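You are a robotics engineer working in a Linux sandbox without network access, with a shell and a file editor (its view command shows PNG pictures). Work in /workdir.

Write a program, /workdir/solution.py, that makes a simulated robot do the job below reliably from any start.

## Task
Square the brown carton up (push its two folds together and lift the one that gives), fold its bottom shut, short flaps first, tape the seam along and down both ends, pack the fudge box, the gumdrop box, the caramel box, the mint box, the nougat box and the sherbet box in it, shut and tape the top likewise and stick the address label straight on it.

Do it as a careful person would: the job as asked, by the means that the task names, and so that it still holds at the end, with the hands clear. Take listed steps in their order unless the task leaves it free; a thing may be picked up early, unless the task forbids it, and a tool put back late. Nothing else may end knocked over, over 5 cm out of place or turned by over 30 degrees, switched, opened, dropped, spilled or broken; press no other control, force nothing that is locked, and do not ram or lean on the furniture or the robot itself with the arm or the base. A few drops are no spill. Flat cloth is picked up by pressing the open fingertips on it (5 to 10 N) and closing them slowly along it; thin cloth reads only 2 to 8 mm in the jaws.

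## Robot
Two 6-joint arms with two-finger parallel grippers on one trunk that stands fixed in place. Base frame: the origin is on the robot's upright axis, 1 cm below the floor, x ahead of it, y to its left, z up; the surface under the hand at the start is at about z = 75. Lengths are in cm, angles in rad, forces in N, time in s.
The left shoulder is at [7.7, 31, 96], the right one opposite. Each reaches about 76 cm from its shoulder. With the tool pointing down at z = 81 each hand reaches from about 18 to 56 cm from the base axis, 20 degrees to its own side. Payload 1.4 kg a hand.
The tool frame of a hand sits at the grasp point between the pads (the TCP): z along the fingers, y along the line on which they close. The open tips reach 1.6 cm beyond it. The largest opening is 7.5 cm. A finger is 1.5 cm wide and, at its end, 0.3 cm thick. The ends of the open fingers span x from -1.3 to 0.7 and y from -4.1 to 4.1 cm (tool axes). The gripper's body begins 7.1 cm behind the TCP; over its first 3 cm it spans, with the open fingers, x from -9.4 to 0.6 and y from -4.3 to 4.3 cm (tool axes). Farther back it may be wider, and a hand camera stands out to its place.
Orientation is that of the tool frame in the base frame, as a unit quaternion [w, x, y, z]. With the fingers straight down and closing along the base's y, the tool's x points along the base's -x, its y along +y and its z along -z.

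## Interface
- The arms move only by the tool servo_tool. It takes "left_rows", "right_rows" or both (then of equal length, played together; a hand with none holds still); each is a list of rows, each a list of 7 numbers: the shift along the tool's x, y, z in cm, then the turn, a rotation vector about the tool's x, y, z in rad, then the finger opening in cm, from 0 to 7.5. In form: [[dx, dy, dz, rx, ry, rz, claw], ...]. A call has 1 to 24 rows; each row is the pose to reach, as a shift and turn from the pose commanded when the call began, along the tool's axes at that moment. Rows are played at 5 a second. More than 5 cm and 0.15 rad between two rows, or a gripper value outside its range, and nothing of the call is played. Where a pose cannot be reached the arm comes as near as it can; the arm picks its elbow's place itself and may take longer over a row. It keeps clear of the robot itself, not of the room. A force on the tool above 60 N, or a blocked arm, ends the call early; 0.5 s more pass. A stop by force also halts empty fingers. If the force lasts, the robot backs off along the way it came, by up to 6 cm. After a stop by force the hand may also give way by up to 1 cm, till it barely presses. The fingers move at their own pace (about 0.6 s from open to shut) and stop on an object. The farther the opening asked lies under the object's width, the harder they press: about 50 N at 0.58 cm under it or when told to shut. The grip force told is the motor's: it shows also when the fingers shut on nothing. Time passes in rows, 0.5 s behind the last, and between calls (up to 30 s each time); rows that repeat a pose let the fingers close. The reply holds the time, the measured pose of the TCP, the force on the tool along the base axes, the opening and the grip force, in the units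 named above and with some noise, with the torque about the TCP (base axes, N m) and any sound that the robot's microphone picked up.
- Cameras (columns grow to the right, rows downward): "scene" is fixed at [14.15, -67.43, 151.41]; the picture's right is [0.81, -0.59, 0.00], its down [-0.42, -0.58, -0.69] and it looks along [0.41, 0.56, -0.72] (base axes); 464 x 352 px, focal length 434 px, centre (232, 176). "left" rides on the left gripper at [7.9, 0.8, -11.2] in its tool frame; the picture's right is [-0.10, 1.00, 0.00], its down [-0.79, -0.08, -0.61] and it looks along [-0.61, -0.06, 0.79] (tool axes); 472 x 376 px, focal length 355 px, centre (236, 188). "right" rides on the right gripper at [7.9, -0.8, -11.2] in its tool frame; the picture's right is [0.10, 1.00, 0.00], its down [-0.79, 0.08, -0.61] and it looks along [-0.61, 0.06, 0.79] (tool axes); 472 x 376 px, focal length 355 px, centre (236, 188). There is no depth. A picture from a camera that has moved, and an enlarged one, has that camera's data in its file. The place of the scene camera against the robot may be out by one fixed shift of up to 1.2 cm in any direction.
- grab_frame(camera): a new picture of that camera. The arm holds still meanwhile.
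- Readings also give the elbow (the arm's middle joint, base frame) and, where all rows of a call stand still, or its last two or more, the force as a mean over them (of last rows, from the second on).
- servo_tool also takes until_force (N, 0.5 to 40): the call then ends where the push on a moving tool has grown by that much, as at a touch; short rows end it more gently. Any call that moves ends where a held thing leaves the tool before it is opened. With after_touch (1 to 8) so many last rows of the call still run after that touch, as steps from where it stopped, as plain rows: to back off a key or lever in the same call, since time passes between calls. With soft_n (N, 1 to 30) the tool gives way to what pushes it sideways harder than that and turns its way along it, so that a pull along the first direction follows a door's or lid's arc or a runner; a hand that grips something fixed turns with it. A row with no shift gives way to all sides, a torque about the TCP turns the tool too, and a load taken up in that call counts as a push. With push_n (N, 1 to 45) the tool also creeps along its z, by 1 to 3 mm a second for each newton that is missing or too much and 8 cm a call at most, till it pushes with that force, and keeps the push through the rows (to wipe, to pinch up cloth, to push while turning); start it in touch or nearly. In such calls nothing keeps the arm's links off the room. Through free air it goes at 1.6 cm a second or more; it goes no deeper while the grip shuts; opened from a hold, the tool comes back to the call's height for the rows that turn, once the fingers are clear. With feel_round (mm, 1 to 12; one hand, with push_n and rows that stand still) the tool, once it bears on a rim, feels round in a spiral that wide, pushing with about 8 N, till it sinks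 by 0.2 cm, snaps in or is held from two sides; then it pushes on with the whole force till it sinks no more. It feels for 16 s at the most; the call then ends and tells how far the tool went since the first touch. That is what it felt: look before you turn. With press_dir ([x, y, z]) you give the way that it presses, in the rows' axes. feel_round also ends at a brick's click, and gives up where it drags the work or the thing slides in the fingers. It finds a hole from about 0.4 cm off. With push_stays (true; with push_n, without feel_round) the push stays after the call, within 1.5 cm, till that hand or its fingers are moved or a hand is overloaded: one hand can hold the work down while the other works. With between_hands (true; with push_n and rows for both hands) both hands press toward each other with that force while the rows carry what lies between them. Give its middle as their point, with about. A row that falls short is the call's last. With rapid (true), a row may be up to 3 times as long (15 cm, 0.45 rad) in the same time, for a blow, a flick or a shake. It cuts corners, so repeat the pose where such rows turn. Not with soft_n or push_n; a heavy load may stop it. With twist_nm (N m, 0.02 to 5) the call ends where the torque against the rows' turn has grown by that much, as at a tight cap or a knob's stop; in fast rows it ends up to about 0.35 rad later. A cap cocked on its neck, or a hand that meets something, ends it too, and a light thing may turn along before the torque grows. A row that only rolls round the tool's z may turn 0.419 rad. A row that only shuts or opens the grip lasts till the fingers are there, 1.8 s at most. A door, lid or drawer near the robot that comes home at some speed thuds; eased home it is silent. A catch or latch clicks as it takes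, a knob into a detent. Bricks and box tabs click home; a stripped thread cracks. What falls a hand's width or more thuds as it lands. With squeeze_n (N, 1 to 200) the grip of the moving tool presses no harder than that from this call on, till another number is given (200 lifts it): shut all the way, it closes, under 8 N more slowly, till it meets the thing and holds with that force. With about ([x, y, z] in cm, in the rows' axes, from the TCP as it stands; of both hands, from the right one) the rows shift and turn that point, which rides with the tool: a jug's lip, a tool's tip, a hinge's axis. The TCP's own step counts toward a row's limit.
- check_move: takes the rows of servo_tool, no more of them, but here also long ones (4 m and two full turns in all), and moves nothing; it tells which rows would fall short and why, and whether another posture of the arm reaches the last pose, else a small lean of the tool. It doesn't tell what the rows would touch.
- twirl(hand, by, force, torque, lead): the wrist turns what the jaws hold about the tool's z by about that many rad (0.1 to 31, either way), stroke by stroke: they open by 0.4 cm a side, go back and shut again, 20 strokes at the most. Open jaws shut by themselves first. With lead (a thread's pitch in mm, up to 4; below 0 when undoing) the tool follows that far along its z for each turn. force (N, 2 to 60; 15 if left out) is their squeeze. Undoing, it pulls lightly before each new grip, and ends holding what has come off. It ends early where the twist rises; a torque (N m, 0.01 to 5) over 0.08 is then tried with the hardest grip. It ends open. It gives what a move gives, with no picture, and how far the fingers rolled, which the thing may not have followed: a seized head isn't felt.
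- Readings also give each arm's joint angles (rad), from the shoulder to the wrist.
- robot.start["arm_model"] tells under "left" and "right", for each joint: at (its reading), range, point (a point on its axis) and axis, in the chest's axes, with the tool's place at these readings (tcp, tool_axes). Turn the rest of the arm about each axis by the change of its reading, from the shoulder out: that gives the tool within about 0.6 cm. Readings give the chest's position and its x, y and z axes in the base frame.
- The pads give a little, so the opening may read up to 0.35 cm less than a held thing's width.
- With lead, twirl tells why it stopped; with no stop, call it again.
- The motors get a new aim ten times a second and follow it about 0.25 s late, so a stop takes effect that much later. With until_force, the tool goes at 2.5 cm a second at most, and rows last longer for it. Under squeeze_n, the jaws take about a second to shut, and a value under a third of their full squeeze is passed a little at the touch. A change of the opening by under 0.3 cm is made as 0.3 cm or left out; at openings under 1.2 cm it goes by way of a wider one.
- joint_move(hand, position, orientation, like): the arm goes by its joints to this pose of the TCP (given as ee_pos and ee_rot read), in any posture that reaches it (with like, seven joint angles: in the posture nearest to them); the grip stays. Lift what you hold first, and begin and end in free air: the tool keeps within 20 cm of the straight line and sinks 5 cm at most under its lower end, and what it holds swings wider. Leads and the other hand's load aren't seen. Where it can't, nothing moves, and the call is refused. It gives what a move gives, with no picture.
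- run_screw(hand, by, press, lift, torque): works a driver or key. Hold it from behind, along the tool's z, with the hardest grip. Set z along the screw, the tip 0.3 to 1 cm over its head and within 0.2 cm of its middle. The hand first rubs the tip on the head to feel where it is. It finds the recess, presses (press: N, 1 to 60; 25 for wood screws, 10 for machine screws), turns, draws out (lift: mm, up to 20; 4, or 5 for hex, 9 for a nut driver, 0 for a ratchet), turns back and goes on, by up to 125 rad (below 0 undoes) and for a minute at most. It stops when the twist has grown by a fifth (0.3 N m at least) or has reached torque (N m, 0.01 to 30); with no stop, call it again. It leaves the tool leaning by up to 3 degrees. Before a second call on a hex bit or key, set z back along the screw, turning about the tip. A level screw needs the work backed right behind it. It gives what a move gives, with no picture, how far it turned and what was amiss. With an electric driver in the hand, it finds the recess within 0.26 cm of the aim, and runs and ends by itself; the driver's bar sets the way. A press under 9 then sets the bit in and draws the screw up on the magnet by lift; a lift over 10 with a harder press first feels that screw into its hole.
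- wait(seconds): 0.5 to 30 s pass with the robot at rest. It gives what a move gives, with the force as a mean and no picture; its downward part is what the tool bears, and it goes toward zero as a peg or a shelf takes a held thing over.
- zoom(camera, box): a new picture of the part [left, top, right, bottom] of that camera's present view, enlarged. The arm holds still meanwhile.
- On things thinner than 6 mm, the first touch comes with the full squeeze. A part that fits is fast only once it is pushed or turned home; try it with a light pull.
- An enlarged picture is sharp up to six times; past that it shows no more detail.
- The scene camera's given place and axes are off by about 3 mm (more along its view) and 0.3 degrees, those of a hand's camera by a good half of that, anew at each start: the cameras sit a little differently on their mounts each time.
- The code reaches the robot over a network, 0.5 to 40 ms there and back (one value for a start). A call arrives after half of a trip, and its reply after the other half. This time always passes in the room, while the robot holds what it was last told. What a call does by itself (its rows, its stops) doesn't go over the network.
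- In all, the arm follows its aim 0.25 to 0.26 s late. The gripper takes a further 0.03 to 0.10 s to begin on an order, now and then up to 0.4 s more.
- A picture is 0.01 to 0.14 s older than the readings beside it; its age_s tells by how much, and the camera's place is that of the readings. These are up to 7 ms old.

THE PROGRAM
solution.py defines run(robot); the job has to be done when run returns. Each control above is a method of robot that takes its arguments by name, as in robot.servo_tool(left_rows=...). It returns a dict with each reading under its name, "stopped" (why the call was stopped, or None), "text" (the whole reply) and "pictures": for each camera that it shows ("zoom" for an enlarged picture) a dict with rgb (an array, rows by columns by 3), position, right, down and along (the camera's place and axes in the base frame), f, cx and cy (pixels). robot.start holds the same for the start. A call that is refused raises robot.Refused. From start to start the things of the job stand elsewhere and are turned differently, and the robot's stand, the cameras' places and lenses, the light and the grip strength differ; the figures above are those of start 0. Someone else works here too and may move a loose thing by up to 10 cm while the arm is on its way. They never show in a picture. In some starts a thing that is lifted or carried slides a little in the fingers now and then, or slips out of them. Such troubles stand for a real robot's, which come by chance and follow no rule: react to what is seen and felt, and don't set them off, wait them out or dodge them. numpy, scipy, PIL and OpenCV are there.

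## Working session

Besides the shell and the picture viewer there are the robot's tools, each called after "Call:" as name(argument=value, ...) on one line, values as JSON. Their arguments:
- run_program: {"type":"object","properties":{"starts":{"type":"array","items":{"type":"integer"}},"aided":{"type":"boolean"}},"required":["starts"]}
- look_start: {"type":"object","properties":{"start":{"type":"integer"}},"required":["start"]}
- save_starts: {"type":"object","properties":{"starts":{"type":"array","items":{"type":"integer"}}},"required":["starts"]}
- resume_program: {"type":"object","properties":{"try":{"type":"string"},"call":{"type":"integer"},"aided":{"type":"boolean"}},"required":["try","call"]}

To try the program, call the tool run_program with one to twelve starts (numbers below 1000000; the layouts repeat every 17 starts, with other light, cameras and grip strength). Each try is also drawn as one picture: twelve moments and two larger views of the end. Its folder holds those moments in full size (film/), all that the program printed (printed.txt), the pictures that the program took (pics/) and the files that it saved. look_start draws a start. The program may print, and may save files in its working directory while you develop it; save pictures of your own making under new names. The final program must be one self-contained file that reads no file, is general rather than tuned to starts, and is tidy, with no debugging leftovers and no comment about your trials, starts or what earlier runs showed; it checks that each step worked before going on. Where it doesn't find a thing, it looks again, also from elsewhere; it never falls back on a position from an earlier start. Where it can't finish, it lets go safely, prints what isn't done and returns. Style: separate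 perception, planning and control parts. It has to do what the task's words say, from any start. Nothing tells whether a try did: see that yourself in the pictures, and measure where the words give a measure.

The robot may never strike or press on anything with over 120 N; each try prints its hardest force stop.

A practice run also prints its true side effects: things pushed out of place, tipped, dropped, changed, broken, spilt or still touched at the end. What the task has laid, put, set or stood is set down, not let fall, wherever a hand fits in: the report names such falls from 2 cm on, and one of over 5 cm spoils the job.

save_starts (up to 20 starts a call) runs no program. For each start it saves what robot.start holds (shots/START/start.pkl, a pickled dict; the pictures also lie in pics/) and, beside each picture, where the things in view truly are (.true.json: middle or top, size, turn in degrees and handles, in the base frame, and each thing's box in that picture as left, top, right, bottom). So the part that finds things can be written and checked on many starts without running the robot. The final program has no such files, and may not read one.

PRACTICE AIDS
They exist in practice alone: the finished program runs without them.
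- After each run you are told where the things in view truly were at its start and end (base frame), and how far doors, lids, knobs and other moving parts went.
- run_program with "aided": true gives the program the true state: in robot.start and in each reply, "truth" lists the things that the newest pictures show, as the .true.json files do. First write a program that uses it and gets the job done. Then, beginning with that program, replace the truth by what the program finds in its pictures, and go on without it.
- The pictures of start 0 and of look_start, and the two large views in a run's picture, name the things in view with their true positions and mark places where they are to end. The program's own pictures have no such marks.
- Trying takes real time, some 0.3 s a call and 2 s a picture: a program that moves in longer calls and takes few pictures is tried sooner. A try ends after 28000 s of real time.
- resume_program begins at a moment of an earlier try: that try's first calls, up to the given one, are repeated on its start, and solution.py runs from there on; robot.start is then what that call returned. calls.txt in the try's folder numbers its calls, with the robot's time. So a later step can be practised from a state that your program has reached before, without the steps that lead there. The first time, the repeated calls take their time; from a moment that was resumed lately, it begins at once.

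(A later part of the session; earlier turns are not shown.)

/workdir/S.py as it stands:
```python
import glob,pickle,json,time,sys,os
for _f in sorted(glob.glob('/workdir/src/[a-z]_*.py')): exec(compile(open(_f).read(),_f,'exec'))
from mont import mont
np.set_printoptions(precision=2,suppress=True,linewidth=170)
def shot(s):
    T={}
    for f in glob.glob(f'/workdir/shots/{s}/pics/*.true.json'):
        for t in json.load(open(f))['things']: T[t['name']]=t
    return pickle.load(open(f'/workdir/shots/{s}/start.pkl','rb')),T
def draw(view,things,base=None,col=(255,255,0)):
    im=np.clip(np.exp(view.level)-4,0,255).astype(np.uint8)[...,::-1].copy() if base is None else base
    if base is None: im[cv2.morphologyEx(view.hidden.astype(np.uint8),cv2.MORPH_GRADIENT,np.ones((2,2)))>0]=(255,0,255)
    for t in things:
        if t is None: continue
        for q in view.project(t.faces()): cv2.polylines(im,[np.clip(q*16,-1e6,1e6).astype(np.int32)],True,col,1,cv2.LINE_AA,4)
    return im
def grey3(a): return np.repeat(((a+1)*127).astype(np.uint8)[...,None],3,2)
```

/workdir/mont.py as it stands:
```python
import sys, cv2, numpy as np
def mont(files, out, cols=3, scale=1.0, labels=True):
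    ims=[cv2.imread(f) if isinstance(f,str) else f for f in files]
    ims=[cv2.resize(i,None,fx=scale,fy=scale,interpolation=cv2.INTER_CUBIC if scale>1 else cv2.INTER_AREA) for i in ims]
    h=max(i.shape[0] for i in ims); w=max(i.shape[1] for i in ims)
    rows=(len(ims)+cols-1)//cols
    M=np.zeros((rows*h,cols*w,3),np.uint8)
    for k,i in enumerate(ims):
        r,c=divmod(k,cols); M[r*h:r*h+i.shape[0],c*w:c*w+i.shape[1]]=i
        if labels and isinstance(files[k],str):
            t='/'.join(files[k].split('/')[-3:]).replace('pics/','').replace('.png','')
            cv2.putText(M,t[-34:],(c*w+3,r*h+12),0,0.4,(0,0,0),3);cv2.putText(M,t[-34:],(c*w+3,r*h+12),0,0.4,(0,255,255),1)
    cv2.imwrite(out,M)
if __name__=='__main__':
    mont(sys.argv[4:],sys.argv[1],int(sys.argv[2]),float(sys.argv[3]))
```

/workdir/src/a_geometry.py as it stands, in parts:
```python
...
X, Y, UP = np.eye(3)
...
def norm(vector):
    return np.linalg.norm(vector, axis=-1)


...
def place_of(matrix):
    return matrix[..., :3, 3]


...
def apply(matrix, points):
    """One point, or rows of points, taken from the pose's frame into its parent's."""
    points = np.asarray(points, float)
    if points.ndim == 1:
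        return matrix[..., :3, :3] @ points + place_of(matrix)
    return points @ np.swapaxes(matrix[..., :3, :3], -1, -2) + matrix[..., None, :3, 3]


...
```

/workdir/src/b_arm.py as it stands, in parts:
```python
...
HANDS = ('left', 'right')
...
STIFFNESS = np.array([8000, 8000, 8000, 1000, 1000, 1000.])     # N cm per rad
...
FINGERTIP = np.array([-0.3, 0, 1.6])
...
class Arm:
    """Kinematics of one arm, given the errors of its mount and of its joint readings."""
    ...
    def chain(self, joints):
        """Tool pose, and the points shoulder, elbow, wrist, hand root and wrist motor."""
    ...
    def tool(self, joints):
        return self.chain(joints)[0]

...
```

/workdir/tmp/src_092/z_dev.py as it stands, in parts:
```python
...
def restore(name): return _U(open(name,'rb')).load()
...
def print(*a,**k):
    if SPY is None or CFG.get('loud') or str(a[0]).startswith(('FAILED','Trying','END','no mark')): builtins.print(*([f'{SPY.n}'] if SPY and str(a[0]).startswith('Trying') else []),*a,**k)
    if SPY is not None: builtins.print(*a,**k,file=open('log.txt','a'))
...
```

```bash
cd /workdir && cat > tmp/fr.py <<'E'
from S import *
import sys
np.set_printoptions(precision=2, suppress=True, linewidth=170)
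for run in sys.argv[1:]:
    P = restore(f'runs/{run}/plays.pkl')
    print(run, len(P))
    for hand, ob, mb, path, ma, force, jr in P:
        path = np.array(path); full = np.vstack([ob, path])
        # last direction per joint
        d = np.zeros(6)
        for j in range(6):
            x = full[:, j]; 
            k = len(x)-1
            s = np.sign(x[-1]-x[-2]) if len(x)>1 else 0
            while k>0 and np.sign(x[k]-x[k-1]) in (s,0): k-=1
            d[j] = x[-1]-x[k]
        print(hand[0], len(path), 'lastrun', np.degrees(d).round(0), 'lag', np.degrees(path[-1]-ma), 'Nm', (path[-1]-ma)*STIFFNESS/100)
E
export PYTHONPATH=$PYTHONPATH:. OMP_NUM_THREADS=1 OPENBLAS_NUM_THREADS=1; python tmp/fr.py 093_start16 | head -50
```

```text
093_start16 126
l 17 lastrun [147. -42.  28. -21.  -0.  29.] lag [-0.33 -0.43  0.11 -0.22  0.01 -0.13] Nm [-0.47 -0.6   0.15 -0.04  0.   -0.02]
r 18 lastrun [-150.  -47.   30.  -17.   -0.  -32.] lag [-0.24 -0.7   0.65 -0.44  0.21 -0.35] Nm [-0.34 -0.97  0.91 -0.08  0.04 -0.06]
l 1 lastrun [0. 0. 0. 0. 0. 0.] lag [-0.5  -0.59  0.27 -0.21 -0.06 -0.18] Nm [-0.7  -0.83  0.38 -0.04 -0.01 -0.03]
r 1 lastrun [0. 0. 0. 0. 0. 0.] lag [-0.05 -0.55  0.59 -0.44  0.26 -0.17] Nm [-0.07 -0.76  0.82 -0.08  0.05 -0.03]
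l 23 lastrun [-128.   65.  -45.   12.   15.   49.] lag [-0.34  0.86 -1.    0.37  0.22  0.2 ] Nm [-0.47  1.2  -1.4   0.07  0.04  0.04]
l 8 lastrun [-54.  12. -13.  -1. -41. -48.] lag [-0.26  1.1  -0.72  0.92 -0.38 -0.48] Nm [-0.37  1.54 -1.    0.16 -0.07 -0.08]
l 7 lastrun [  8. -61.  56.   0.  12.  35.] lag [ 0.25 -0.44  0.17  0.6   0.38  0.6 ] Nm [ 0.35 -0.62  0.24  0.1   0.07  0.1 ]
l 9 lastrun [ -0.  28.   2. -65.  16.  61.] lag [ 0.37  0.32  0.67 -0.94  0.54  0.55] Nm [ 0.52  0.44  0.93 -0.16  0.09  0.1 ]
l 11 lastrun [ -9.  35. -37.  59. -60.   0.] lag [-0.42  1.12 -1.31  1.23 -0.49 -0.82] Nm [-0.58  1.57 -1.82  0.21 -0.09 -0.14]
l 32 lastrun [  12.   -0.  -22.  -25.   55. -205.] lag [ 0.16 -0.8  -0.89 -0.12  0.17 -0.43] Nm [ 0.22 -1.12 -1.24 -0.02  0.03 -0.08]
l 7 lastrun [31.  8. -2. 24. 58. 28.] lag [-0.01  0.95 -0.91  1.02  0.66  0.58] Nm [-0.01  1.33 -1.28  0.18  0.12  0.1 ]
l 6 lastrun [  5. -45.  70. -20. -23. -22.] lag [ 0.35 -0.23  0.02  0.19 -0.72 -0.12] Nm [ 0.49 -0.32  0.03  0.03 -0.13 -0.02]
l 5 lastrun [ -1. -12.  37. -67.   1.  -8.] lag [-0.37 -0.36  0.59 -0.73 -0.32 -0.38] Nm [-0.52 -0.5   0.82 -0.13 -0.06 -0.07]
l 9 lastrun [ 43.  52. -95.  99.  14.  40.] lag [-0.12  0.7  -0.38  0.34  0.39  0.28] Nm [-0.17  0.98 -0.53  0.06  0.07  0.05]
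l 36 lastrun [-99. -44.  56.  -6. -93. 162.] lag [-0.39 -0.76  0.51  0.64 -0.74  0.25] Nm [-0.55 -1.06  0.71  0.11 -0.13  0.04]
l 9 lastrun [  43.    7.   22. -103.   24.   18.] lag [ 0.34  0.92  0.18 -1.06  0.58  0.79] Nm [ 0.47  1.28  0.25 -0.18  0.1   0.14]
l 30 lastrun [ 149.  -44.  -27.   91.   21. -110.] lag [ 0.23 -0.62 -0.9   0.82  0.09 -0.55] Nm [ 0.33 -0.86 -1.25  0.14  0.02 -0.1 ]
r 26 lastrun [  85.   19.    4.    7.  -15. -101.] lag [ 0.38  0.35  0.26  0.41 -0.21 -0.15] Nm [ 0.53  0.49  0.37  0.07 -0.04 -0.03]
r 11 lastrun [ 73.   7.  16. -63.  21.  -1.] lag [ 0.2   0.3   0.79 -0.84  0.26 -0.37] Nm [ 0.29  0.42  1.1  -0.15  0.05 -0.06]
r 11 lastrun [ 12.  20. -14.  44.  38.  95.] lag [ 0.16  0.88 -0.83  0.63  0.45  0.63] Nm [ 0.22  1.22 -1.16  0.11  0.08  0.11]
r 11 lastrun [-26.  26. -44.  29. -77. -12.] lag [-0.26  0.93 -0.76  0.69 -0.55 -0.62] Nm [-0.36  1.3  -1.06  0.12 -0.1  -0.11]
r 18 lastrun [ 24.  13.  -5.  -2.  97. -65.] lag [ 0.26  0.54  0.36 -1.47  0.92 -0.98] Nm [ 0.36  0.76  0.5  -0.26  0.16 -0.17]
r 28 lastrun [-37. -68.  77. -63. -84. 146.] lag [-0.24 -0.5   0.4  -0.23 -0.52  0.14] Nm [-0.34 -0.69  0.56 -0.04 -0.09  0.02]
r 10 lastrun [-49.   9.  10. -23. -37.  36.] lag [-0.44  0.79  0.44 -1.29 -0.74  0.63] Nm [-0.61  1.1   0.62 -0.22 -0.13  0.11]
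r 7 lastrun [ 32.  36. -43.  48.  -7.  -7.] lag [ 0.21  0.57 -0.11  0.29 -0.71 -0.96] Nm [ 0.3   0.8  -0.15  0.05 -0.12 -0.17]
r 8 lastrun [ 18. -41.  -2.  29.  63.  19.] lag [ 0.34 -0.64 -0.19  0.05  0.22  0.66] Nm [ 0.47 -0.9  -0.27  0.01  0.04  0.12]
r 15 lastrun [ -86.   -4.    4.    4.  -19. -203.] lag [-0.35 -0.01  0.19  0.25 -0.59 -0.62] Nm [-0.49 -0.02  0.26  0.04 -0.1  -0.11]
r 14 lastrun [ 91.  25.  30. -86.  74. -11.] lag [ 0.01  0.67  0.5  -1.02  0.59 -1.04] Nm [ 0.01  0.93  0.7  -0.18  0.1  -0.18]
r 7 lastrun [ 26.  47. -90.  91.  11.   7.] lag [ 0.06  0.16  0.64 -0.4   0.87 -0.09] Nm [ 0.09  0.22  0.89 -0.07  0.15 -0.02]
r 35 lastrun [-163.  -89.   59.  -17.  -66.   98.] lag [-0.74  0.08  0.27 -0.47 -0.67 -0.18] Nm [-1.03  0.12  0.38 -0.08 -0.12 -0.03]
l 17 lastrun [-129.   47.   -9.    2.   -3.   -1.] lag [-0.46  0.76 -0.84 -0.27 -0.59 -1.07] Nm [-0.64  1.05 -1.18 -0.05 -0.1  -0.19]
r 17 lastrun [128.  47. -10.  -5.   0.  -0.] lag [ 0.23  0.54 -0.22 -0.48  0.37 -0.23] Nm [ 0.32  0.76 -0.31 -0.08  0.06 -0.04]
l 3 lastrun [-0.  4. -5.  5. -5.  1.] lag [-0.28  0.86 -0.98  0.75 -0.3   0.17] Nm [-0.4   1.2  -1.37  0.13 -0.05  0.03]
r 3 lastrun [-1.  5. -7.  6. -5.  1.] lag [-0.07  0.62 -0.43 -0.02 -0.32  0.27] Nm [-0.1   0.86 -0.6  -0.   -0.06  0.05]
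l 2 lastrun [ 2. -6.  7. -5.  5.  0.] lag [ 0.23 -0.36  0.01  0.05  0.24  0.35] Nm [ 0.32 -0.5   0.01  0.01  0.04  0.06]
r 2 lastrun [ 3. -6.  7. -5.  5.  1.] lag [ 0.42 -1.05  0.83 -0.73  0.4   0.44] Nm [ 0.59 -1.47  1.17 -0.13  0.07  0.08]
l 1 lastrun [-2.  1.  2. -3.  0. -2.] lag [-0.5   0.21  0.18 -0.53  0.15 -0.5 ] Nm [-0.7   0.29  0.25 -0.09  0.03 -0.09]
r 1 lastrun [-2. -0.  3. -3.  0. -2.] lag [-0.01 -0.82  0.48 -0.38  0.43 -0.11] Nm [-0.01 -1.15  0.68 -0.07  0.07 -0.02]
l 2 lastrun [-1.  4. -6.  7. -1.  3.] lag [-0.39  0.46 -0.5   0.2  -0.22  0.22] Nm [-0.54  0.65 -0.7   0.04 -0.04  0.04]
r 2 lastrun [-1.  4. -6.  7. -1.  3.] lag [-0.18  0.71 -0.8   0.57 -0.27  0.43] Nm [-0.26  0.99 -1.12  0.1  -0.05  0.08]
l 8 lastrun [0. 0. 0. 0. 0. 0.] lag [-0.39  0.43 -0.46  0.19 -0.23  0.33] Nm [-0.55  0.61 -0.64  0.03 -0.04  0.06]
r 8 lastrun [0. 0. 0. 0. 0. 0.] lag [-0.1   0.67 -0.74  0.44 -0.26  0.4 ] Nm [-0.15  0.93 -1.04  0.08 -0.05  0.07]
l 4 lastrun [-5. -9. 11. -7.  1. -8.] lag [-0.59 -0.48  0.21 -0.17  0.19 -0.59] Nm [-0.83 -0.67  0.29 -0.03  0.03 -0.1 ]
r 4 lastrun [ -3. -11.  14.  -8.   1.  -6.] lag [-0.02 -1.08  0.73 -0.51  0.34 -0.47] Nm [-0.03 -1.51  1.02 -0.09  0.06 -0.08]
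l 3 lastrun [  5.  14. -18.   4.   0.   5.] lag [ 0.3   0.97 -1.14  0.59  0.19  0.52] Nm [ 0.42  1.35 -1.59  0.1   0.03  0.09]
r 3 lastrun [  0.  16. -19.   4.  -0.   0.] lag [ 0.25  0.44 -0.56  0.4   0.31 -0.07] Nm [ 0.36  0.61 -0.78  0.07  0.05 -0.01]
l 6 lastrun [ -2. -13.  15.  -7.  -0.  -5.] lag [-0.39 -0.85  0.56 -0.41  0.13 -0.5 ] Nm [-0.54 -1.18  0.78 -0.07  0.02 -0.09]
r 6 lastrun [ -0. -13.  15.  -7.   0.  -3.] lag [ 0.09 -1.04  0.83 -0.55  0.1  -0.66] Nm [ 0.12 -1.45  1.16 -0.1   0.02 -0.12]
l 2 lastrun [ 2.  6. -6.  5. -0.  4.] lag [ 0.19  0.53 -0.76  0.53  0.01  0.29] Nm [ 0.26  0.74 -1.06  0.09  0.    0.05]
```

```bash
cd /workdir && cat > tmp/fr.py <<'E'
from S import *
import sys
np.set_printoptions(precision=2, suppress=True, linewidth=170)
for run in sys.argv[1:]:
    P = restore(f'runs/{run}/plays.pkl')
    print(run, len(P))
    for H in HANDS:
        state = np.zeros(6); X=[]; Y=[]; Q=[]; N=[]
        for hand, ob, mb, path, ma, force, jr in P:
            if hand != H: continue
            full = np.vstack([ob, np.array(path)])
            for d in np.diff(full, axis=0):
                state = np.clip(state + d/np.radians(0.7), -1, 1)
            X.append(state.copy()); Y.append(np.degrees(full[-1]-ma)); Q.append(full[-1]); N.append(len(path))
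        X=np.array(X); Y=np.array(Y); Q=np.array(Q); N=np.array(N)
        arm = Arm(H)
        for label, sel in (('all', np.arange(len(X))), ('survey', np.arange(15))):
            f=np.zeros(6); b=np.zeros(6)
            for j in range(6):
                (f[j], b[j]), *_ = np.linalg.lstsq(np.c_[X[sel,j], np.ones(len(sel))], Y[sel,j], rcond=None)
            R = Y - X*f - b
            e0 = apply(arm.tool(Q), FINGERTIP) - apply(arm.tool(Q-np.radians(Y)), FINGERTIP)
            e1 = apply(arm.tool(Q), FINGERTIP) - apply(arm.tool(Q-np.radians(R)), FINGERTIP)
            t = slice(15,None)
            print(H, label, 'f', f, 'b', b, 'res', R[t].std(0))
            print('     tip err rms', np.sqrt((e0[t]**2).mean(0)), 'max', np.abs(e0[t]).max(0), '->', np.sqrt((e1[t]**2).mean(0)), 'max', np.abs(e1[t]).max(0))
E
export PYTHONPATH=$PYTHONPATH:. OMP_NUM_THREADS=1 OPENBLAS_NUM_THREADS=1; python tmp/fr.py 093_start16 093_start6; cat tmp/x2.py
```

```text
093_start16 126
left all f [0.28 0.91 0.92 0.69 0.4  0.39] b [-0.12  0.22 -0.63  0.37 -0.11 -0.04] res [0.12 0.95 1.85 1.03 0.17 0.18]
     tip err rms [0.23 0.22 0.47] max [0.71 0.47 1.08] -> [0.12 0.12 0.18] max [0.36 0.28 0.67]
left survey f [0.21 0.62 0.59 0.54 0.45 0.3 ] b [-0.14  0.09 -0.28  0.26 -0.07 -0.09] res [0.15 1.01 1.89 1.05 0.18 0.21]
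     tip err rms [0.23 0.22 0.47] max [0.71 0.47 1.08] -> [0.13 0.14 0.24] max [0.42 0.31 0.74]
right all f [0.19 0.83 0.66 0.51 0.35 0.4 ] b [-0.02 -0.03 -0.04 -0.04  0.01 -0.03] res [0.16 0.46 0.84 0.47 0.25 0.19]
     tip err rms [0.16 0.17 0.53] max [0.49 0.36 1.28] -> [0.1  0.14 0.2 ] max [0.31 0.5  0.7 ]
right survey f [0.27 0.48 0.3  0.53 0.56 0.44] b [-0.06  0.1   0.15 -0.25  0.03 -0.14] res [0.18 0.64 0.94 0.47 0.34 0.2 ]
     tip err rms [0.16 0.17 0.53] max [0.49 0.36 1.28] -> [0.16 0.19 0.3 ] max [0.38 0.71 0.99]
093_start6 126
left all f [0.28 0.93 0.76 0.59 0.4  0.36] b [ 0.02  0.04 -0.32  0.17 -0.07  0.04] res [0.12 0.77 1.49 0.83 0.2  0.15]
     tip err rms [0.2  0.19 0.62] max [0.48 0.37 1.58] -> [0.13 0.11 0.28] max [0.33 0.32 0.87]
left survey f [0.26 0.52 0.34 0.31 0.53 0.38] b [-0.03  0.    0.05 -0.03 -0.09 -0.01] res [0.12 0.92 1.57 0.9  0.25 0.15]
     tip err rms [0.2  0.19 0.62] max [0.48 0.37 1.58] -> [0.15 0.12 0.41] max [0.41 0.32 1.23]
right all f [0.23 1.01 1.11 0.78 0.4  0.38] b [ 0.02  0.27 -0.72  0.38  0.04 -0.01] res [0.12 1.04 2.04 1.1  0.13 0.15]
     tip err rms [0.2  0.22 0.58] max [0.49 0.67 1.38] -> [0.23 0.12 0.27] max [0.67 0.34 0.72]
right survey f [0.17 0.49 0.59 0.38 0.49 0.37] b [ 0.09  0.05 -0.15  0.02  0.16  0.02] res [0.14 1.22 2.11 1.21 0.16 0.15]
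     tip err rms [0.2  0.22 0.58] max [0.49 0.67 1.38] -> [0.12 0.14 0.43] max [0.24 0.4  1.1 ]
PLAYS=[]
_pl=Hands.play
def _play(s,paths,**o):
    before={h:(s.ordered_joints(h),s.joints(h)) for h in paths}
    _pl(s,paths,**o)
    for h,p in paths.items(): PLAYS.append((h,*before[h],s.ideal[h].solve(np.array(p))[0],s.joints(h),s.reading[h+'_contact_force'],s.reading.get(h+'_joint angles')))
Hands.play=_play
def wiggle(s):
    h=s.hands; dice=np.random.default_rng(1)
    for r,pitch in ((30,0),(45,15),(62,40)):
        T={k:h.arm[k].base@rot_z(20*SIDE[k]-r*SIDE[k]*.3)@shift(r,0,-6)@rot_y(180-pitch) for k in HANDS}
        for k in HANDS: h.travel(k,T[k],s.room())
        for i in range(12):
            d=dice.normal(size=3)*(1.5 if i<8 else .6); a=dice.normal(size=3)*(4 if i%3==0 else 0)
            h.move(**{k:pose(d)@T[k]@rot_x(a[0])@rot_y(a[1])@rot_z(a[2]) for k in HANDS},step=(.7,1.2,3)[i%3])
            if i%4==3: h.play({k:[h.order[k]]*8 for k in HANDS})
    save('plays.pkl',PLAYS)
Job.steps=lambda s:[('survey',s.survey),('wiggle',lambda:wiggle(s))]
Hands.move=_mv
summary=lambda:None
```

```bash
cd /workdir && cat > tmp/fr.py <<'E'
from S import *
import sys
np.set_printoptions(precision=2, suppress=True, linewidth=170)
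for run in sys.argv[1:]:
    P = restore(f'runs/{run}/plays.pkl')
    print(run, len(P))
    for H in HANDS:
      for width in (0.1,0.4,1.0):
        state = np.zeros(6); X=[]; Y=[]; Q=[]; N=[]
        for hand, ob, mb, path, ma, force, jr in P:
            if hand != H: continue
            full = np.vstack([ob, np.array(path)])
            for d in np.diff(full, axis=0):
                state = np.clip(state + d/np.radians(width), -1, 1)
            X.append(state.copy()); Y.append(np.degrees(full[-1]-ma)); Q.append(full[-1]); N.append(len(path))
        X=np.array(X); Y=np.array(Y); Q=np.array(Q); N=np.array(N)
        ok=np.abs(Y).max(1)<2.2; X,Y,Q,N=X[ok],Y[ok],Q[ok],N[ok]
        arm = Arm(H)
        tool,(sh,el,wr,ro,mo)=arm.chain(Q)
        reach=norm((place_of(tool)-sh)[:,:2])
        f=np.zeros(6); b=np.zeros(6)
        for j in range(6):
            (f[j], b[j]), *_ = np.linalg.lstsq(np.c_[X[:,j], np.ones(len(X))], Y[:,j], rcond=None)
        def err(R): return apply(arm.tool(Q), FINGERTIP) - apply(arm.tool(Q-np.radians(R)), FINGERTIP)
        def rep(R): e=err(R); return f'{np.sqrt((e**2).mean(0))} max {np.abs(e).max(0)}'
        print(H, width, ok.sum(), 'f', f, 'b', b, 'res', (Y-X*f-b).std(0))
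        F=np.array([.24,.65,.55,.48,.38,.36])
        print('    none',rep(Y),'fit',rep(Y-X*f-b),'fixed',rep(Y-X*F))
      for j in (1,2,3):
        c,*_=np.linalg.lstsq(np.c_[X[:,j], X[:,j]*(reach-40)/20, np.ones(len(X)), (reach-40)/20], Y[:,j], rcond=None)
        print('   J',j+1,c)
E
export PYTHONPATH=$PYTHONPATH:. OMP_NUM_THREADS=1 OPENBLAS_NUM_THREADS=1; python tmp/fr.py 093_start16 093_start6; for s in 0 1 6 8 11 12 13 14 15 16; do echo "== $s"; sed -n '/^#3/,$p' runs/084_start$s/log.txt | grep -m3 'slide_flat' | cut -c1-220; done
```

```text
093_start16 126
left 0.1 58 f [0.25 0.74 0.55 0.39 0.31 0.36] b [-0.1   0.05 -0.31  0.16 -0.05 -0.06] res [0.19 0.3  0.39 0.38 0.21 0.25]
    none [0.22 0.22 0.47] max [0.71 0.47 1.52] fit [0.15 0.15 0.18] max [0.46 0.56 0.69] fixed [0.17 0.16 0.23] max [0.46 0.49 0.66]
left 0.4 58 f [0.28 0.74 0.57 0.42 0.35 0.37] b [-0.11  0.05 -0.29  0.15 -0.1  -0.06] res [0.16 0.32 0.38 0.37 0.17 0.25]
    none [0.22 0.22 0.47] max [0.71 0.47 1.52] fit [0.13 0.13 0.22] max [0.37 0.5  1.1 ] fixed [0.15 0.14 0.26] max [0.46 0.4  1.18]
left 1.0 58 f [0.3  0.73 0.56 0.42 0.36 0.38] b [-0.13  0.05 -0.29  0.12 -0.1  -0.03] res [0.18 0.34 0.39 0.37 0.19 0.26]
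    none [0.22 0.22 0.47] max [0.71 0.47 1.52] fit [0.13 0.14 0.26] max [0.34 0.41 1.43] fixed [0.16 0.16 0.29] max [0.46 0.53 1.47]
   J 2 [ 0.75  0.22  0.03 -0.04]
   J 3 [ 0.56  0.   -0.29 -0.02]
   J 4 [0.43 0.15 0.14 0.04]
right 0.1 61 f [0.18 0.79 0.52 0.44 0.31 0.38] b [-0.02 -0.08  0.   -0.09  0.05 -0.05] res [0.16 0.33 0.52 0.35 0.26 0.25]
    none [0.15 0.17 0.47] max [0.49 0.37 1.28] fit [0.13 0.13 0.21] max [0.34 0.48 0.7 ] fixed [0.13 0.14 0.24] max [0.33 0.53 0.84]
right 0.4 61 f [0.2  0.79 0.56 0.44 0.35 0.39] b [-0.01 -0.08  0.04 -0.08  0.01 -0.04] res [0.16 0.33 0.49 0.35 0.24 0.24]
    none [0.15 0.17 0.47] max [0.49 0.37 1.28] fit [0.1  0.12 0.2 ] max [0.3  0.47 0.7 ] fixed [0.1  0.12 0.23] max [0.27 0.51 0.84]
right 1.0 61 f [0.21 0.8  0.55 0.44 0.33 0.4 ] b [-0.01 -0.08  0.06 -0.12  0.02 -0.02] res [0.17 0.32 0.48 0.36 0.28 0.26]
    none [0.15 0.17 0.47] max [0.49 0.37 1.28] fit [0.11 0.14 0.2 ] max [0.31 0.51 0.69] fixed [0.11 0.15 0.24] max [0.28 0.55 0.84]
   J 2 [ 0.8   0.22 -0.09 -0.09]
   J 3 [0.56 0.   0.06 0.13]
   J 4 [ 0.44 -0.08 -0.12 -0.01]
093_start6 126
left 0.1 60 f [0.26 0.79 0.48 0.39 0.36 0.36] b [ 0.03 -0.09 -0.1   0.02 -0.02  0.03] res [0.15 0.37 0.41 0.3  0.21 0.19]
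    none [0.2  0.18 0.57] max [0.48 0.37 1.58] fit [0.11 0.12 0.26] max [0.32 0.36 0.85] fixed [0.13 0.13 0.35] max [0.41 0.39 1.17]
left 0.4 60 f [0.28 0.8  0.5  0.4  0.38 0.36] b [ 0.03 -0.09 -0.08  0.02 -0.07  0.03] res [0.13 0.36 0.4  0.3  0.2  0.18]
    none [0.2  0.18 0.57] max [0.48 0.37 1.58] fit [0.1  0.11 0.26] max [0.33 0.38 0.86] fixed [0.12 0.12 0.35] max [0.41 0.39 1.17]
left 1.0 60 f [0.29 0.81 0.51 0.4  0.37 0.36] b [ 0.02 -0.08 -0.07 -0.   -0.06  0.04] res [0.15 0.35 0.39 0.31 0.24 0.21]
    none [0.2  0.18 0.57] max [0.48 0.37 1.58] fit [0.11 0.15 0.25] max [0.32 0.45 0.86] fixed [0.13 0.14 0.35] max [0.4  0.42 1.17]
   J 2 [ 0.81  0.38 -0.1  -0.15]
   J 3 [ 0.51 -0.06 -0.08 -0.01]
   J 4 [ 0.4   0.04 -0.    0.03]
right 0.1 57 f [0.22 0.8  0.65 0.53 0.31 0.36] b [ 0.04  0.06 -0.37  0.12  0.09 -0.03] res [0.13 0.37 0.46 0.36 0.24 0.22]
    none [0.2  0.2  0.51] max [0.55 0.48 1.38] fit [0.14 0.11 0.24] max [0.44 0.32 0.7 ] fixed [0.16 0.11 0.29] max [0.5  0.34 0.92]
right 0.4 57 f [0.24 0.8  0.67 0.53 0.38 0.37] b [ 0.04  0.06 -0.31  0.12  0.05 -0.03] res [0.11 0.37 0.44 0.36 0.18 0.21]
    none [0.2  0.2  0.51] max [0.55 0.48 1.38] fit [0.12 0.08 0.22] max [0.42 0.29 0.7 ] fixed [0.12 0.08 0.27] max [0.3  0.32 0.92]
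right 1.0 57 f [0.24 0.81 0.64 0.52 0.4  0.38] b [ 0.05  0.05 -0.28  0.08  0.04 -0.01] res [0.15 0.36 0.47 0.39 0.19 0.22]
    none [0.2  0.2  0.51] max [0.55 0.48 1.38] fit [0.11 0.12 0.22] max [0.41 0.38 0.67] fixed [0.13 0.12 0.28] max [0.3  0.29 0.92]
   J 2 [0.84 0.44 0.07 0.16]
   J 3 [ 0.65  0.28 -0.3  -0.45]
   J 4 [0.57 0.21 0.13 0.28]
== 0
== 1
== 6
== 8
== 11
== 12
== 13
== 14
== 15
== 16
```

```bash
cd /workdir && for s in 1 6 8 11 12 15 16; do echo "== $s"; sed -n '/^#3/,/^#4/p' runs/084_start$s/log.txt | head -8 | cut -c1-200; done; cat src/z_dev.py | sed -n 1,154p | cut -c1-220
```

```text
== 1
#3 square the car @325 4s
   329 . tip_upright:11 | l tip -1.3 -9.5 20.9 lag 0.2 0.3 1.3 F 2 0 -3 g6.0
   330 . tip_upright:13 | l tip -1.2 -10.1 20.2 lag 0.1 -0.1 0.2 F -1 0 1 g2.0
   335 . tip_upright:15 | l tip 0.3 7.8 26.3 lag -0.6 0.4 -1.7 F 0 -2 4 g0.3
   337 . unpinch:3 | l tip -1.0 8.4 27.5 lag -0.1 0.3 1.3 F -1 -1 -1 g4.5
  342 see(43.8,-14.4,-46) c84 F-3 | T(43.7,-14.3,-46) t0 c84 bb-3
#4 stand it botto @342 1s
== 6
#3 square the car @261 4s
   266 . tip_upright:11 | l tip -1.7 -9.2 20.8 lag 0.4 0.3 1.2 F 1 1 -3 g6.0
   267 . tip_upright:13 | l tip -1.4 -9.8 20.1 lag 0.1 -0.0 0.2 F 1 1 0 g2.0
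   272 . tip_upright:15 | l tip 1.9 3.8 25.1 lag -0.6 0.5 -0.8 F 3 1 5 g0.3
   274 . unpinch:3 | l tip -1.4 8.4 28.5 lag 0.1 0.3 0.2 F -3 -1 -2 g4.5
  279 see(40.6,-6.9,-40) c86 N2 F-3 | T(40.5,-6.9,-40) t0 c86 bb-5
#4 stand it botto @279 1s
== 8
== 11
== 12
#3 square the car @531 8s
   536 . tip_upright:11 | l tip -1.5 -9.7 21.7 lag -0.1 0.7 0.4 F 0 -1 -2 g6.0
   537 . tip_upright:13 | l tip -1.2 -10.4 21.1 lag -0.3 0.4 -0.7 F -0 1 1 g2.0
   541 . tip_upright:15 | l tip -3.3 5.4 26.9 lag -0.8 0.9 -2.5 F -1 -2 3 g0.3
   543 . unpinch:3 | l tip -1.7 7.6 29.3 lag 0.2 1.0 -0.5 F 1 1 -2 g4.4
  548 see(40.3,-7.4,-40) c88  | T(40.4,-7.4,-41) t0 c88 bb-2
#4 stand it botto @548 1s
== 15
#3 square the car @166 4s
   170 . tip_upright:11 | l tip -2.0 -9.1 20.7 lag 0.4 0.3 1.2 F 0 0 -2 g6.0
   171 . tip_upright:13 | l tip -1.7 -9.9 20.2 lag 0.0 0.1 0.0 F 0 1 2 g2.0
   175 . tip_upright:15 | l tip -3.6 6.7 25.1 lag -0.6 0.5 -1.0 F 2 1 5 g0.3
   177 . unpinch:3 | l tip -1.8 8.3 28.6 lag 0.2 0.4 0.0 F -2 -1 -2 g4.5
  182 see(39.6,-7.4,-42) c86 F-3 | T(39.5,-7.4,-42) t0 c86 bb-5
#4 stand it botto @182 1s
== 16
# ---- development harness (not in the final build) ----
import pickle, time, traceback
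np.set_printoptions(precision=2, suppress=True, linewidth=160)
class Spy:
    def __init__(s, robot):
        s.r=robot; s.start=robot.start; s.Refused=robot.Refused; s.n=0; s.truth={}; s.fresh={}; s.log=[]; s.take(robot.start); s.said=set(); s.pics=0
    def take(s, r):
        s.last=r
        if 'truth' in r: s.fresh.update({t['name']:t for t in r['truth']}); s.truth.update(s.fresh)
    def __getattr__(s, name):
        def f(**k):
            s.n+=1; r=getattr(s.r,name)(**k)
            if name in('servo_tool','wait') and 'travel' not in [f.name for f in traceback.extract_stack()]: s.fresh={}
            s.take(r)
            if name in('grab_frame','zoom'): s.pics+=1
            for l in r['text'].split('\n'):
                if not l.startswith(('left_','right_','clock','chest','left joints allow','right joints allow')) and 'times; it has' not in l and 'stops so far' not in l and l.strip() and l!='taken' and 'rip' not in l.sp
            return r
        return f
import json, os, sys
CFG=json.load(open('/workdir/dev.json'))
WALLS={'front':(0,8.65),'back':(0,-8.65),'left':(-12.2,0),'right':(12.2,0)}
def true_carton(F):
    """middle, yaw, tilt, angles from the true state"""
    g=lambda n:F.get('brown carton '+n); A={n.split()[2][0]+n.split()[3][0]:t['now'] for n,t in F.items() if 'now' in t and n.startswith('brown')}
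    th=A.get('rw',A.get('lw',180-A.get('bw',np.nan))); A['rw']=th; th=90 if np.isnan(th) else th; P,Q=[],[]
    for w,(x,y) in WALLS.items():
        c=np.array([x-y*cos(th),y*sin(th),0]); t=F.get('brown carton') if w=='front' else g(w+' wall'); d=np.array([np.sign(y),0,0]) if y else np.sign(x)*np.array([cos(th),-sin(th),0])
        if t: P.append(c); Q.append(t['centre'])
        for e,s in (('bottom',-1),('top',1)):
            t=g(f'{w} {e} flap')
            if t: p=c+[0,0,s*(4.7 if x else 5.07)]; P+=[p,p+8*s*d]; Q+=[t['pivot'],np.array(t['pivot'])+8*np.array(t['axis'])]
    if len(P)<3: return None
    P,Q=np.array(P,float),np.array(Q,float); R=Rotation.align_vectors(Q-Q.mean(0),P-P.mean(0))[0].as_matrix()
    true_carton.R=R
    return Q.mean(0)-R@P.mean(0),wrap(bearing(R[:,0])+90,180)-90,np.degrees(np.arccos(min(1,abs(R[2,2])))),A
def tc(tag=''):
    t=true_carton(SPY.fresh)
    if t is None: return tag+' (no truth)'
    m,yaw,tilt,A=t; m=apply(JOB.dev['G'],m); end='t' if JOB.place.carton.other_end_shut else 'b'
    return f"{tag} T({m[0]:.1f},{m[1]:.1f},{yaw+bearing(JOB.dev['G'][:3,0]):.0f}) t{tilt:.0f} c{A.get('rw',A.get('lw',0)):.0f} "+' '.join(f'{k}{v:.0f}' for k,v in sorted(A.items()) if k[1]!='w' and abs(v)>1.5 and (k[1]==
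def dbg(tag='',size=50,at=None):
    v=JOB.eyes.close_up(JOB.place.carton.point(0,0,12) if at is None else at,size); cv2.imwrite(f'dbg{SPY.n:04d}.png',np.clip(np.exp(v.level)-4,0,255).astype(np.uint8)[...,::-1] if 'zoom' not in SPY.last['pictures'] else
    if tag!='': print('  ',SPY.n,tc(str(tag)))
def lag(tag='',hs=HANDS):
    h=JOB.hands; R=JOB.place.carton.frame[:3,:3]; F=lambda v,n=1:' '.join(f'{x:.{n}f}' for x in v)
    print('  ',SPY.n,tag,*[f"| {k[0]} tip {F(apply(inverse(JOB.place.carton.frame),h.fingertip(k)))} lag {F((apply(h.order[k],FINGERTIP)-apply(h.read_pose(k),FINGERTIP))@R)} F {F(np.array(h.reading[k+'_contact_force'])@R
def _wrap(cls,name,after):
    f=getattr(cls,name)
    def g(s,*a,**k):
        r=f(s,*a,**k); after(s,r,*a); return r
    setattr(cls,name,g)
def _seen(s,c,*a):
    if CFG.get('v',1) and 'G' in JOB.dev: print(f"  {SPY.n} see({c.x:.1f},{c.y:.1f},{c.yaw:.0f}) c{c.corner:.0f} "+' '.join(f'{n}{getattr(c,n):.0f}' for n in FLAPS if abs(getattr(c,n))>1.5),tc('|'))
_wrap(Eyes,'look_at_carton',_seen)
SHOTS=[]
_wrap(Eyes,'shoot',lambda s,r,*a:SHOTS.append(r))
def _logged(name):
    f=getattr(Eyes,name)
    def g(s,*a,**k):
        import copy
        del SHOTS[:]; before=copy.deepcopy(s.place); r=None
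        try: r=f(s,*a,**k); return r
        finally:
            if SPY: save(f'look{SPY.n:04d}.pkl',dict(name=name,before=before,a=a,k=k,shots=SHOTS,r=r,truth=SPY.fresh,cal=s.calibration,G=JOB.dev.get('G')))
    setattr(Eyes,name,g)
for _n in ('look_at_carton','look_at_box','look_at_gun','look_at_label','look_at_laid_label','look_at_tape'): _logged(_n)
def _surveyed(s,r):
    t=SPY.truth.get('brown carton'); c=s.place.carton; JOB.dev['gun0']=SPY.truth.get('red tape gun')
    if t: m=apply(pose(t['centre'])@rot_z(t['yaw']),[8.5,0,0]); m[2]=t['foot_top_z'][0]; JOB.dev['G']=c.frame@inverse(pose(m)@rot_z(t['yaw']))
_wrap(Eyes,'survey',_surveyed)
class _P(pickle.Pickler):
    def persistent_id(s,o):
        if isinstance(o,Spy): return 'SPY'
        if isinstance(o,type) and globals().get(o.__name__) is o: return o.__name__
class _U(pickle.Unpickler):
    def persistent_load(s,p): return globals()[p]
def save(name,o): _P(open(name,'wb')).dump(o)
def restore(name): return _U(open(name,'rb')).load()
SPY=None
import builtins
def print(*a,**k):
    if SPY is None or CFG.get('loud') or str(a[0]).startswith(('FAILED','Trying','END','no mark')): builtins.print(*([f'{SPY.n}'] if SPY and str(a[0]).startswith('Trying') else []),*a,**k)
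    if SPY is not None: builtins.print(*a,**k,file=open('log.txt','a'))
def summary():
    T=SPY.truth; J=JOB; dbg('',40); t=true_carton(SPY.fresh) or true_carton(T); l=T['address label']; g=T.get('red tape gun'); g0=J.dev.get('gun0')
    print('END',tc(),'label',np.round(apply(inverse(pose(t[0])@rot_z(t[1])),l['centre']),1),'%.1f'%wrap(l['yaw']+90-t[1],180),l['foot_top_z'],'gun',g0 and (np.subtract(g['centre'],g0['centre']).round(1),g['yaw']-g0['yaw'
def gun_in_hand(tag):
    J=JOB; h=J.hands; dbg('',50,h.tool('right')[:3,3]-8*UP); t=SPY.fresh.get('red tape gun')
    if t and 'handles' in t:
        F=inverse(h.tool('right')@inverse(J.grasp))@J.dev['G']; print('  ',SPY.n,tag,'gun centre',(apply(F,t['centre'])-[15.35,1.69,0]).round(1),'handle',apply(F,t['handles'][0]).round(1),'roller',J.roller().round(1),tc(
def _around(cls,name,before=None,after=None):
    f=getattr(cls,name)
    def g(s,*a,**k):
        on=SPY is not None and 'G' in JOB.dev
        if on and before: before(s,*a)
        r=f(s,*a,**k)
        if on and after: after(s,r,*a)
        return r
    setattr(cls,name,g)
_around(Taper,'tape_first_half',lambda s:gun_in_hand('start'),lambda s,r:gun_in_hand('half'))
_around(Taper,'tape_second_half',None,lambda s,r:gun_in_hand('end'))
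_around(Taper,'roll',None,lambda s,r,*st:print('     ',SPY.n,np.round(st[-1],1),s.roller().round(1)))
_mv=Hands.move
def _move(s,*a,**k):
    who=sys._getframe(1); tag=f'{who.f_code.co_name}:{who.f_lineno-who.f_code.co_firstlineno}'
    try: return _mv(s,*a,**k)
    finally:
        if SPY is not None and 'G' in JOB.dev and who.f_code.co_name!='roll':
            lag('. '+tag,[h for h in HANDS if h in k or s.busy(h)])
            if {f.name for f in traceback.extract_stack()}&set(CFG.get('trace',[])): dbg('   =')
Hands.move=_move
_around(Hands,'grip',None,lambda s,r,*a:a and print('  ',SPY.n,'gripped',[(s.opening(h),s.reading[h+'_finger_force']) for h in HANDS]))
_around(Hands,'aim_anew',lambda s,h,o:print('  ',SPY.n,'sync',h,place_of(s.order[h]-s.read_pose(h)).round(1)))
def _lab(s,l,*a):
    t=SPY.fresh.get('address label'); print('  ',SPY.n,'label (%.1f,%.1f,%.1f) b%.0f'%(l.x,l.y,l.yaw,l.bent),t and (apply(JOB.dev['G'],t['centre']).round(1),t['yaw']+90,t['foot_top_z']))
_around(Eyes,'look_at_laid_label',None,_lab); _around(Eyes,'look_at_label',None,_lab)
def _box(s,b,n):
    t=SPY.fresh.get(n+' box'); print('  ',SPY.n,n,'(%.1f,%.1f,%.0f)'%(b.x,b.y,b.yaw),b.size.round(1),t and ((place_of(b.middle)-apply(JOB.dev['G'],t['centre'])).round(1),round(wrap(b.yaw-t['yaw']-90,180)),t['size']))
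_around(Eyes,'look_at_box',None,_box)
def _packed(s,r,n):
    c=true_carton(SPY.fresh)
    if c: print('  ',SPY.n,'in:',*[f"{k[0]}{np.round(apply(inverse(pose(c[0])@rot_z(c[1])),t['centre']),1)}{wrap(t['yaw']+90-c[1],180):.0f}/{t['tilt']}" for k in BOXES for t in [SPY.fresh.get(k+' box')] if t and k not in
_around(Packer,'pack',None,_packed)
def run(robot):
    global SPY,JOB
    SPY=Spy(robot); first=0; key=lambda r:[r['clock'],r['left_ee_pos'],r['right_ee_pos']]
    if robot.start['clock']>0:
        import glob
        for f in sorted(glob.glob('/workdir/runs/*/mark*.json'))[::-1]:
            k=json.load(open(f))
            if abs(k[0]-robot.start['clock'])<4 and np.allclose(k[1:],key(robot.start)[1:],atol=.5): break
        else: print('no mark',key(robot.start)); return
        JOB,first,SPY.n,T=restore(f[:-4]+'pkl'); SPY.truth={**T,**SPY.truth}; N=Job(SPY)
        for a,b in ((JOB,N),(JOB.hands,N.hands),(JOB.eyes,N.eyes),(JOB.place,N.place)): a.__dict__.update({**b.__dict__,**a.__dict__})
    else: JOB=Job(SPY); JOB.dev={}
    for i,(what,step) in enumerate(JOB.steps()):
        if i<first: continue
        t0=time.process_time()
        try: step()
        except Exception as e:
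            print('FAILED',what,SPY.n,repr(e),' < '.join(f'{f.name}:{f.lineno}' for f in traceback.extract_tb(e.__traceback__)[::-1][:5])); save('fail.pkl',JOB)
            if 'G' in JOB.dev: dbg('end')
            return
        print(f'#{i} {what[:14]} @{SPY.n} {time.process_time()-t0:.0f}s'); save(f'mark{i}.pkl',(JOB,i+1,SPY.n,SPY.truth)); json.dump(key(JOB.hands.reading),open(f'mark{i}.json','w'))
        if i>=CFG.get('until',99): return
    if 'G' in JOB.dev: summary()


def tips():
    t=true_carton(SPY.fresh); h=JOB.hands
    return ' '.join(str(np.round(h.fingertip(k)[2]-JOB.place.table,1)) for k in HANDS)+' z%.1f'%(apply(JOB.dev['G'],t[0])[2]-JOB.place.table)+' inK '+' '.join(str(np.round(true_carton.R.T@(apply(inverse(JOB.dev['G']),h.f
```

```bash
cd /workdir && for s in 1 6 11 12 15 16; do echo "== $s"; grep -E 'slide_flat|unfold:8|unfold:7' runs/084_start$s/log.txt | head -5 | cut -c1-200; done
```

```text
== 1
   278 . slide_flat:15 | l tip -19.2 -0.5 1.1 lag -0.5 -0.0 -1.1 F -2 -1 9 g7.5 | r tip 19.2 0.3 2.3 lag -0.1 -0.6 -2.1 F -2 -3 7 g7.5
   279 . slide_flat:16 | l tip -15.7 0.1 1.7 lag 1.1 0.1 0.0 F -4 -3 1 g7.5 | r tip 18.0 0.5 2.2 lag -3.7 -1.5 -1.5 F 7 -2 8 g7.5
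   280 . slide_flat:17 | l tip -15.4 0.8 1.2 lag 3.5 0.5 0.4 F -9 -4 2 g7.5 | r tip 17.5 -5.6 1.4 lag -3.3 -2.8 -0.0 F 7 4 3 g7.5
   281 . slide_flat:19 | l tip -18.4 -0.6 4.3 lag -0.5 0.6 1.0 F 0 -0 -1 g7.5 | r tip 18.6 -0.5 4.6 lag 0.3 0.5 0.7 F 0 -0 -2 g7.5
   290 . unfold:8 | l tip -22.3 0.3 0.1 lag -0.1 -0.3 -0.6 F -0 -0 3 g0.0 | r tip 22.7 0.2 0.2 lag 0.0 -0.2 -0.7 F -1 -2 6 g0.0
== 6
   215 . slide_flat:15 | l tip -19.0 -0.3 1.4 lag -0.2 -0.4 -1.6 F -1 -1 6 g7.5 | r tip 19.2 0.0 1.0 lag 0.1 -0.2 -0.5 F 0 1 1 g7.5
   216 . slide_flat:16 | l tip -18.0 -0.4 1.4 lag 3.8 -0.7 -0.8 F -7 -3 6 g7.5 | r tip 16.0 -0.1 1.3 lag -0.5 0.2 0.0 F 1 -2 2 g7.5
   217 . slide_flat:17 | l tip -21.2 -8.5 1.6 lag 2.1 -1.3 0.2 F -4 2 2 g7.5 | r tip 10.1 3.4 1.1 lag -3.1 -1.7 0.6 F 6 -1 1 g7.5
   218 . slide_flat:19 | l tip -18.8 -0.5 4.5 lag -0.1 0.5 0.7 F 0 1 -2 g7.5 | r tip 18.6 -0.5 4.6 lag 0.3 0.5 0.7 F 0 -0 -2 g7.5
   227 . unfold:8 | l tip -22.1 0.1 0.1 lag -0.3 -0.1 -0.6 F 0 -2 2 g0.0 | r tip 22.4 0.2 -0.0 lag 0.3 -0.2 -0.5 F -1 1 1 g0.0
== 11
   248 . slide_flat:15 | l tip -19.4 0.5 1.5 lag -0.1 -0.9 -1.4 F -0 1 1 g7.5 | r tip 19.4 0.5 1.0 lag -0.2 0.0 -0.7 F -1 1 7 g7.5
   249 . slide_flat:16 | l tip -15.1 0.9 2.6 lag 0.5 -0.3 -0.8 F -2 -4 2 g7.5 | r tip 18.1 0.6 1.0 lag -3.1 -0.7 0.2 F 8 3 5 g7.5
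   251 . slide_flat:17 | l tip -29.2 8.6 2.4 lag 0.1 -0.0 -0.4 F -1 -3 -1 g7.5 | r tip -0.1 10.9 1.7 lag -0.9 1.4 -0.2 F 2 -4 3 g7.5
   252 . slide_flat:19 | l tip -18.9 -0.2 5.5 lag 0.1 0.2 -0.2 F 0 -0 -2 g7.5 | r tip 18.4 -0.8 4.2 lag 0.4 0.9 1.1 F 0 -0 -1 g7.5
   260 . slide_flat:15 | l tip -18.8 1.0 1.0 lag -0.4 -0.6 -0.7 F -1 0 6 g7.5 | r tip 19.0 -0.0 1.0 lag 0.1 -0.0 -0.6 F 2 1 7 g7.5
== 12
   448 . slide_flat:15 | l tip -18.9 0.5 1.7 lag -0.8 -1.0 -1.8 F 0 1 2 g7.5 | r tip 18.4 -0.0 1.2 lag 0.8 0.0 -0.8 F 1 1 9 g7.5
   449 . slide_flat:16 | l tip -14.4 0.9 2.8 lag -0.2 -0.7 -1.3 F 1 1 1 g7.5 | r tip 16.8 0.1 1.3 lag -2.0 -1.0 -0.0 F 6 3 6 g7.5
   451 . slide_flat:17 | l tip -32.3 4.2 2.8 lag -0.8 -0.7 -1.0 F -1 -1 0 g7.5 | r tip -5.1 7.4 1.8 lag 0.1 0.6 -0.0 F 2 -3 0 g7.5
   452 . slide_flat:19 | l tip -18.2 -0.2 5.7 lag -0.8 0.2 -0.4 F 0 0 -3 g7.5 | r tip 17.6 -1.0 4.6 lag 1.3 1.0 0.6 F 0 2 -1 g7.5
   460 . slide_flat:15 | l tip -18.7 -0.2 1.6 lag -0.8 -0.8 -1.3 F -1 -1 6 g7.4 | r tip 18.2 -0.3 1.3 lag 1.0 0.0 -1.1 F 1 1 7 g7.5
== 15
   116 . slide_flat:15 | l tip -19.0 0.2 0.9 lag -0.3 -0.3 -0.5 F 1 -0 1 g7.5 | r tip 19.1 0.3 1.0 lag 0.0 -0.4 -0.6 F 1 0 2 g7.5
   117 . slide_flat:16 | l tip -16.4 0.6 1.2 lag 1.3 0.3 0.4 F -4 -2 0 g7.5 | r tip 17.0 0.2 1.2 lag -1.9 -0.7 -0.0 F 6 0 1 g7.5
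   118 . slide_flat:17 | l tip -14.5 7.9 1.2 lag 3.3 0.9 1.0 F -7 -3 2 g7.5 | r tip 18.0 1.3 1.3 lag -1.4 0.7 0.5 F 2 1 -0 g7.5
   119 . slide_flat:19 | l tip -18.7 -0.5 4.5 lag -0.1 0.5 0.8 F -0 -1 -1 g7.5 | r tip 18.6 -0.5 4.7 lag 0.2 0.5 0.6 F -0 1 -2 g7.5
   128 . unfold:8 | l tip -22.3 0.2 -0.0 lag -0.0 -0.3 -0.5 F -0 0 2 g0.0 | r tip 22.6 0.3 0.2 lag 0.0 -0.2 -0.7 F 1 -4 8 g0.0
== 16
   283 . slide_flat:15 | l tip -18.8 0.1 1.4 lag -0.8 -0.5 -1.1 F 1 1 1 g7.5 | r tip 20.0 -0.1 1.1 lag -1.0 0.0 -0.8 F 0 2 5 g7.5
   284 . slide_flat:16 | l tip -14.7 1.1 2.5 lag -0.0 -0.5 -0.7 F -1 -1 0 g7.5 | r tip 17.2 -0.0 1.3 lag -2.5 -0.7 -0.4 F 4 3 5 g7.5
   285 . slide_flat:17 | l tip -15.5 8.6 3.0 lag -0.8 -0.4 -1.1 F -1 -1 1 g7.5 | r tip 13.1 1.7 1.6 lag -1.8 0.1 0.3 F 3 3 5 g7.5
   286 . slide_flat:19 | l tip -18.3 -0.1 5.1 lag -0.6 0.0 0.2 F 0 4 -2 g7.5 | r tip 19.5 -0.5 4.5 lag -0.7 0.5 0.8 F 0 2 -2 g7.5
   294 . slide_flat:15 | l tip -18.8 0.1 1.3 lag -0.8 -0.5 -0.9 F 1 0 0 g7.5 | r tip 20.0 -0.1 1.0 lag -0.9 -0.0 -0.8 F -0 -1 7 g7.5
```

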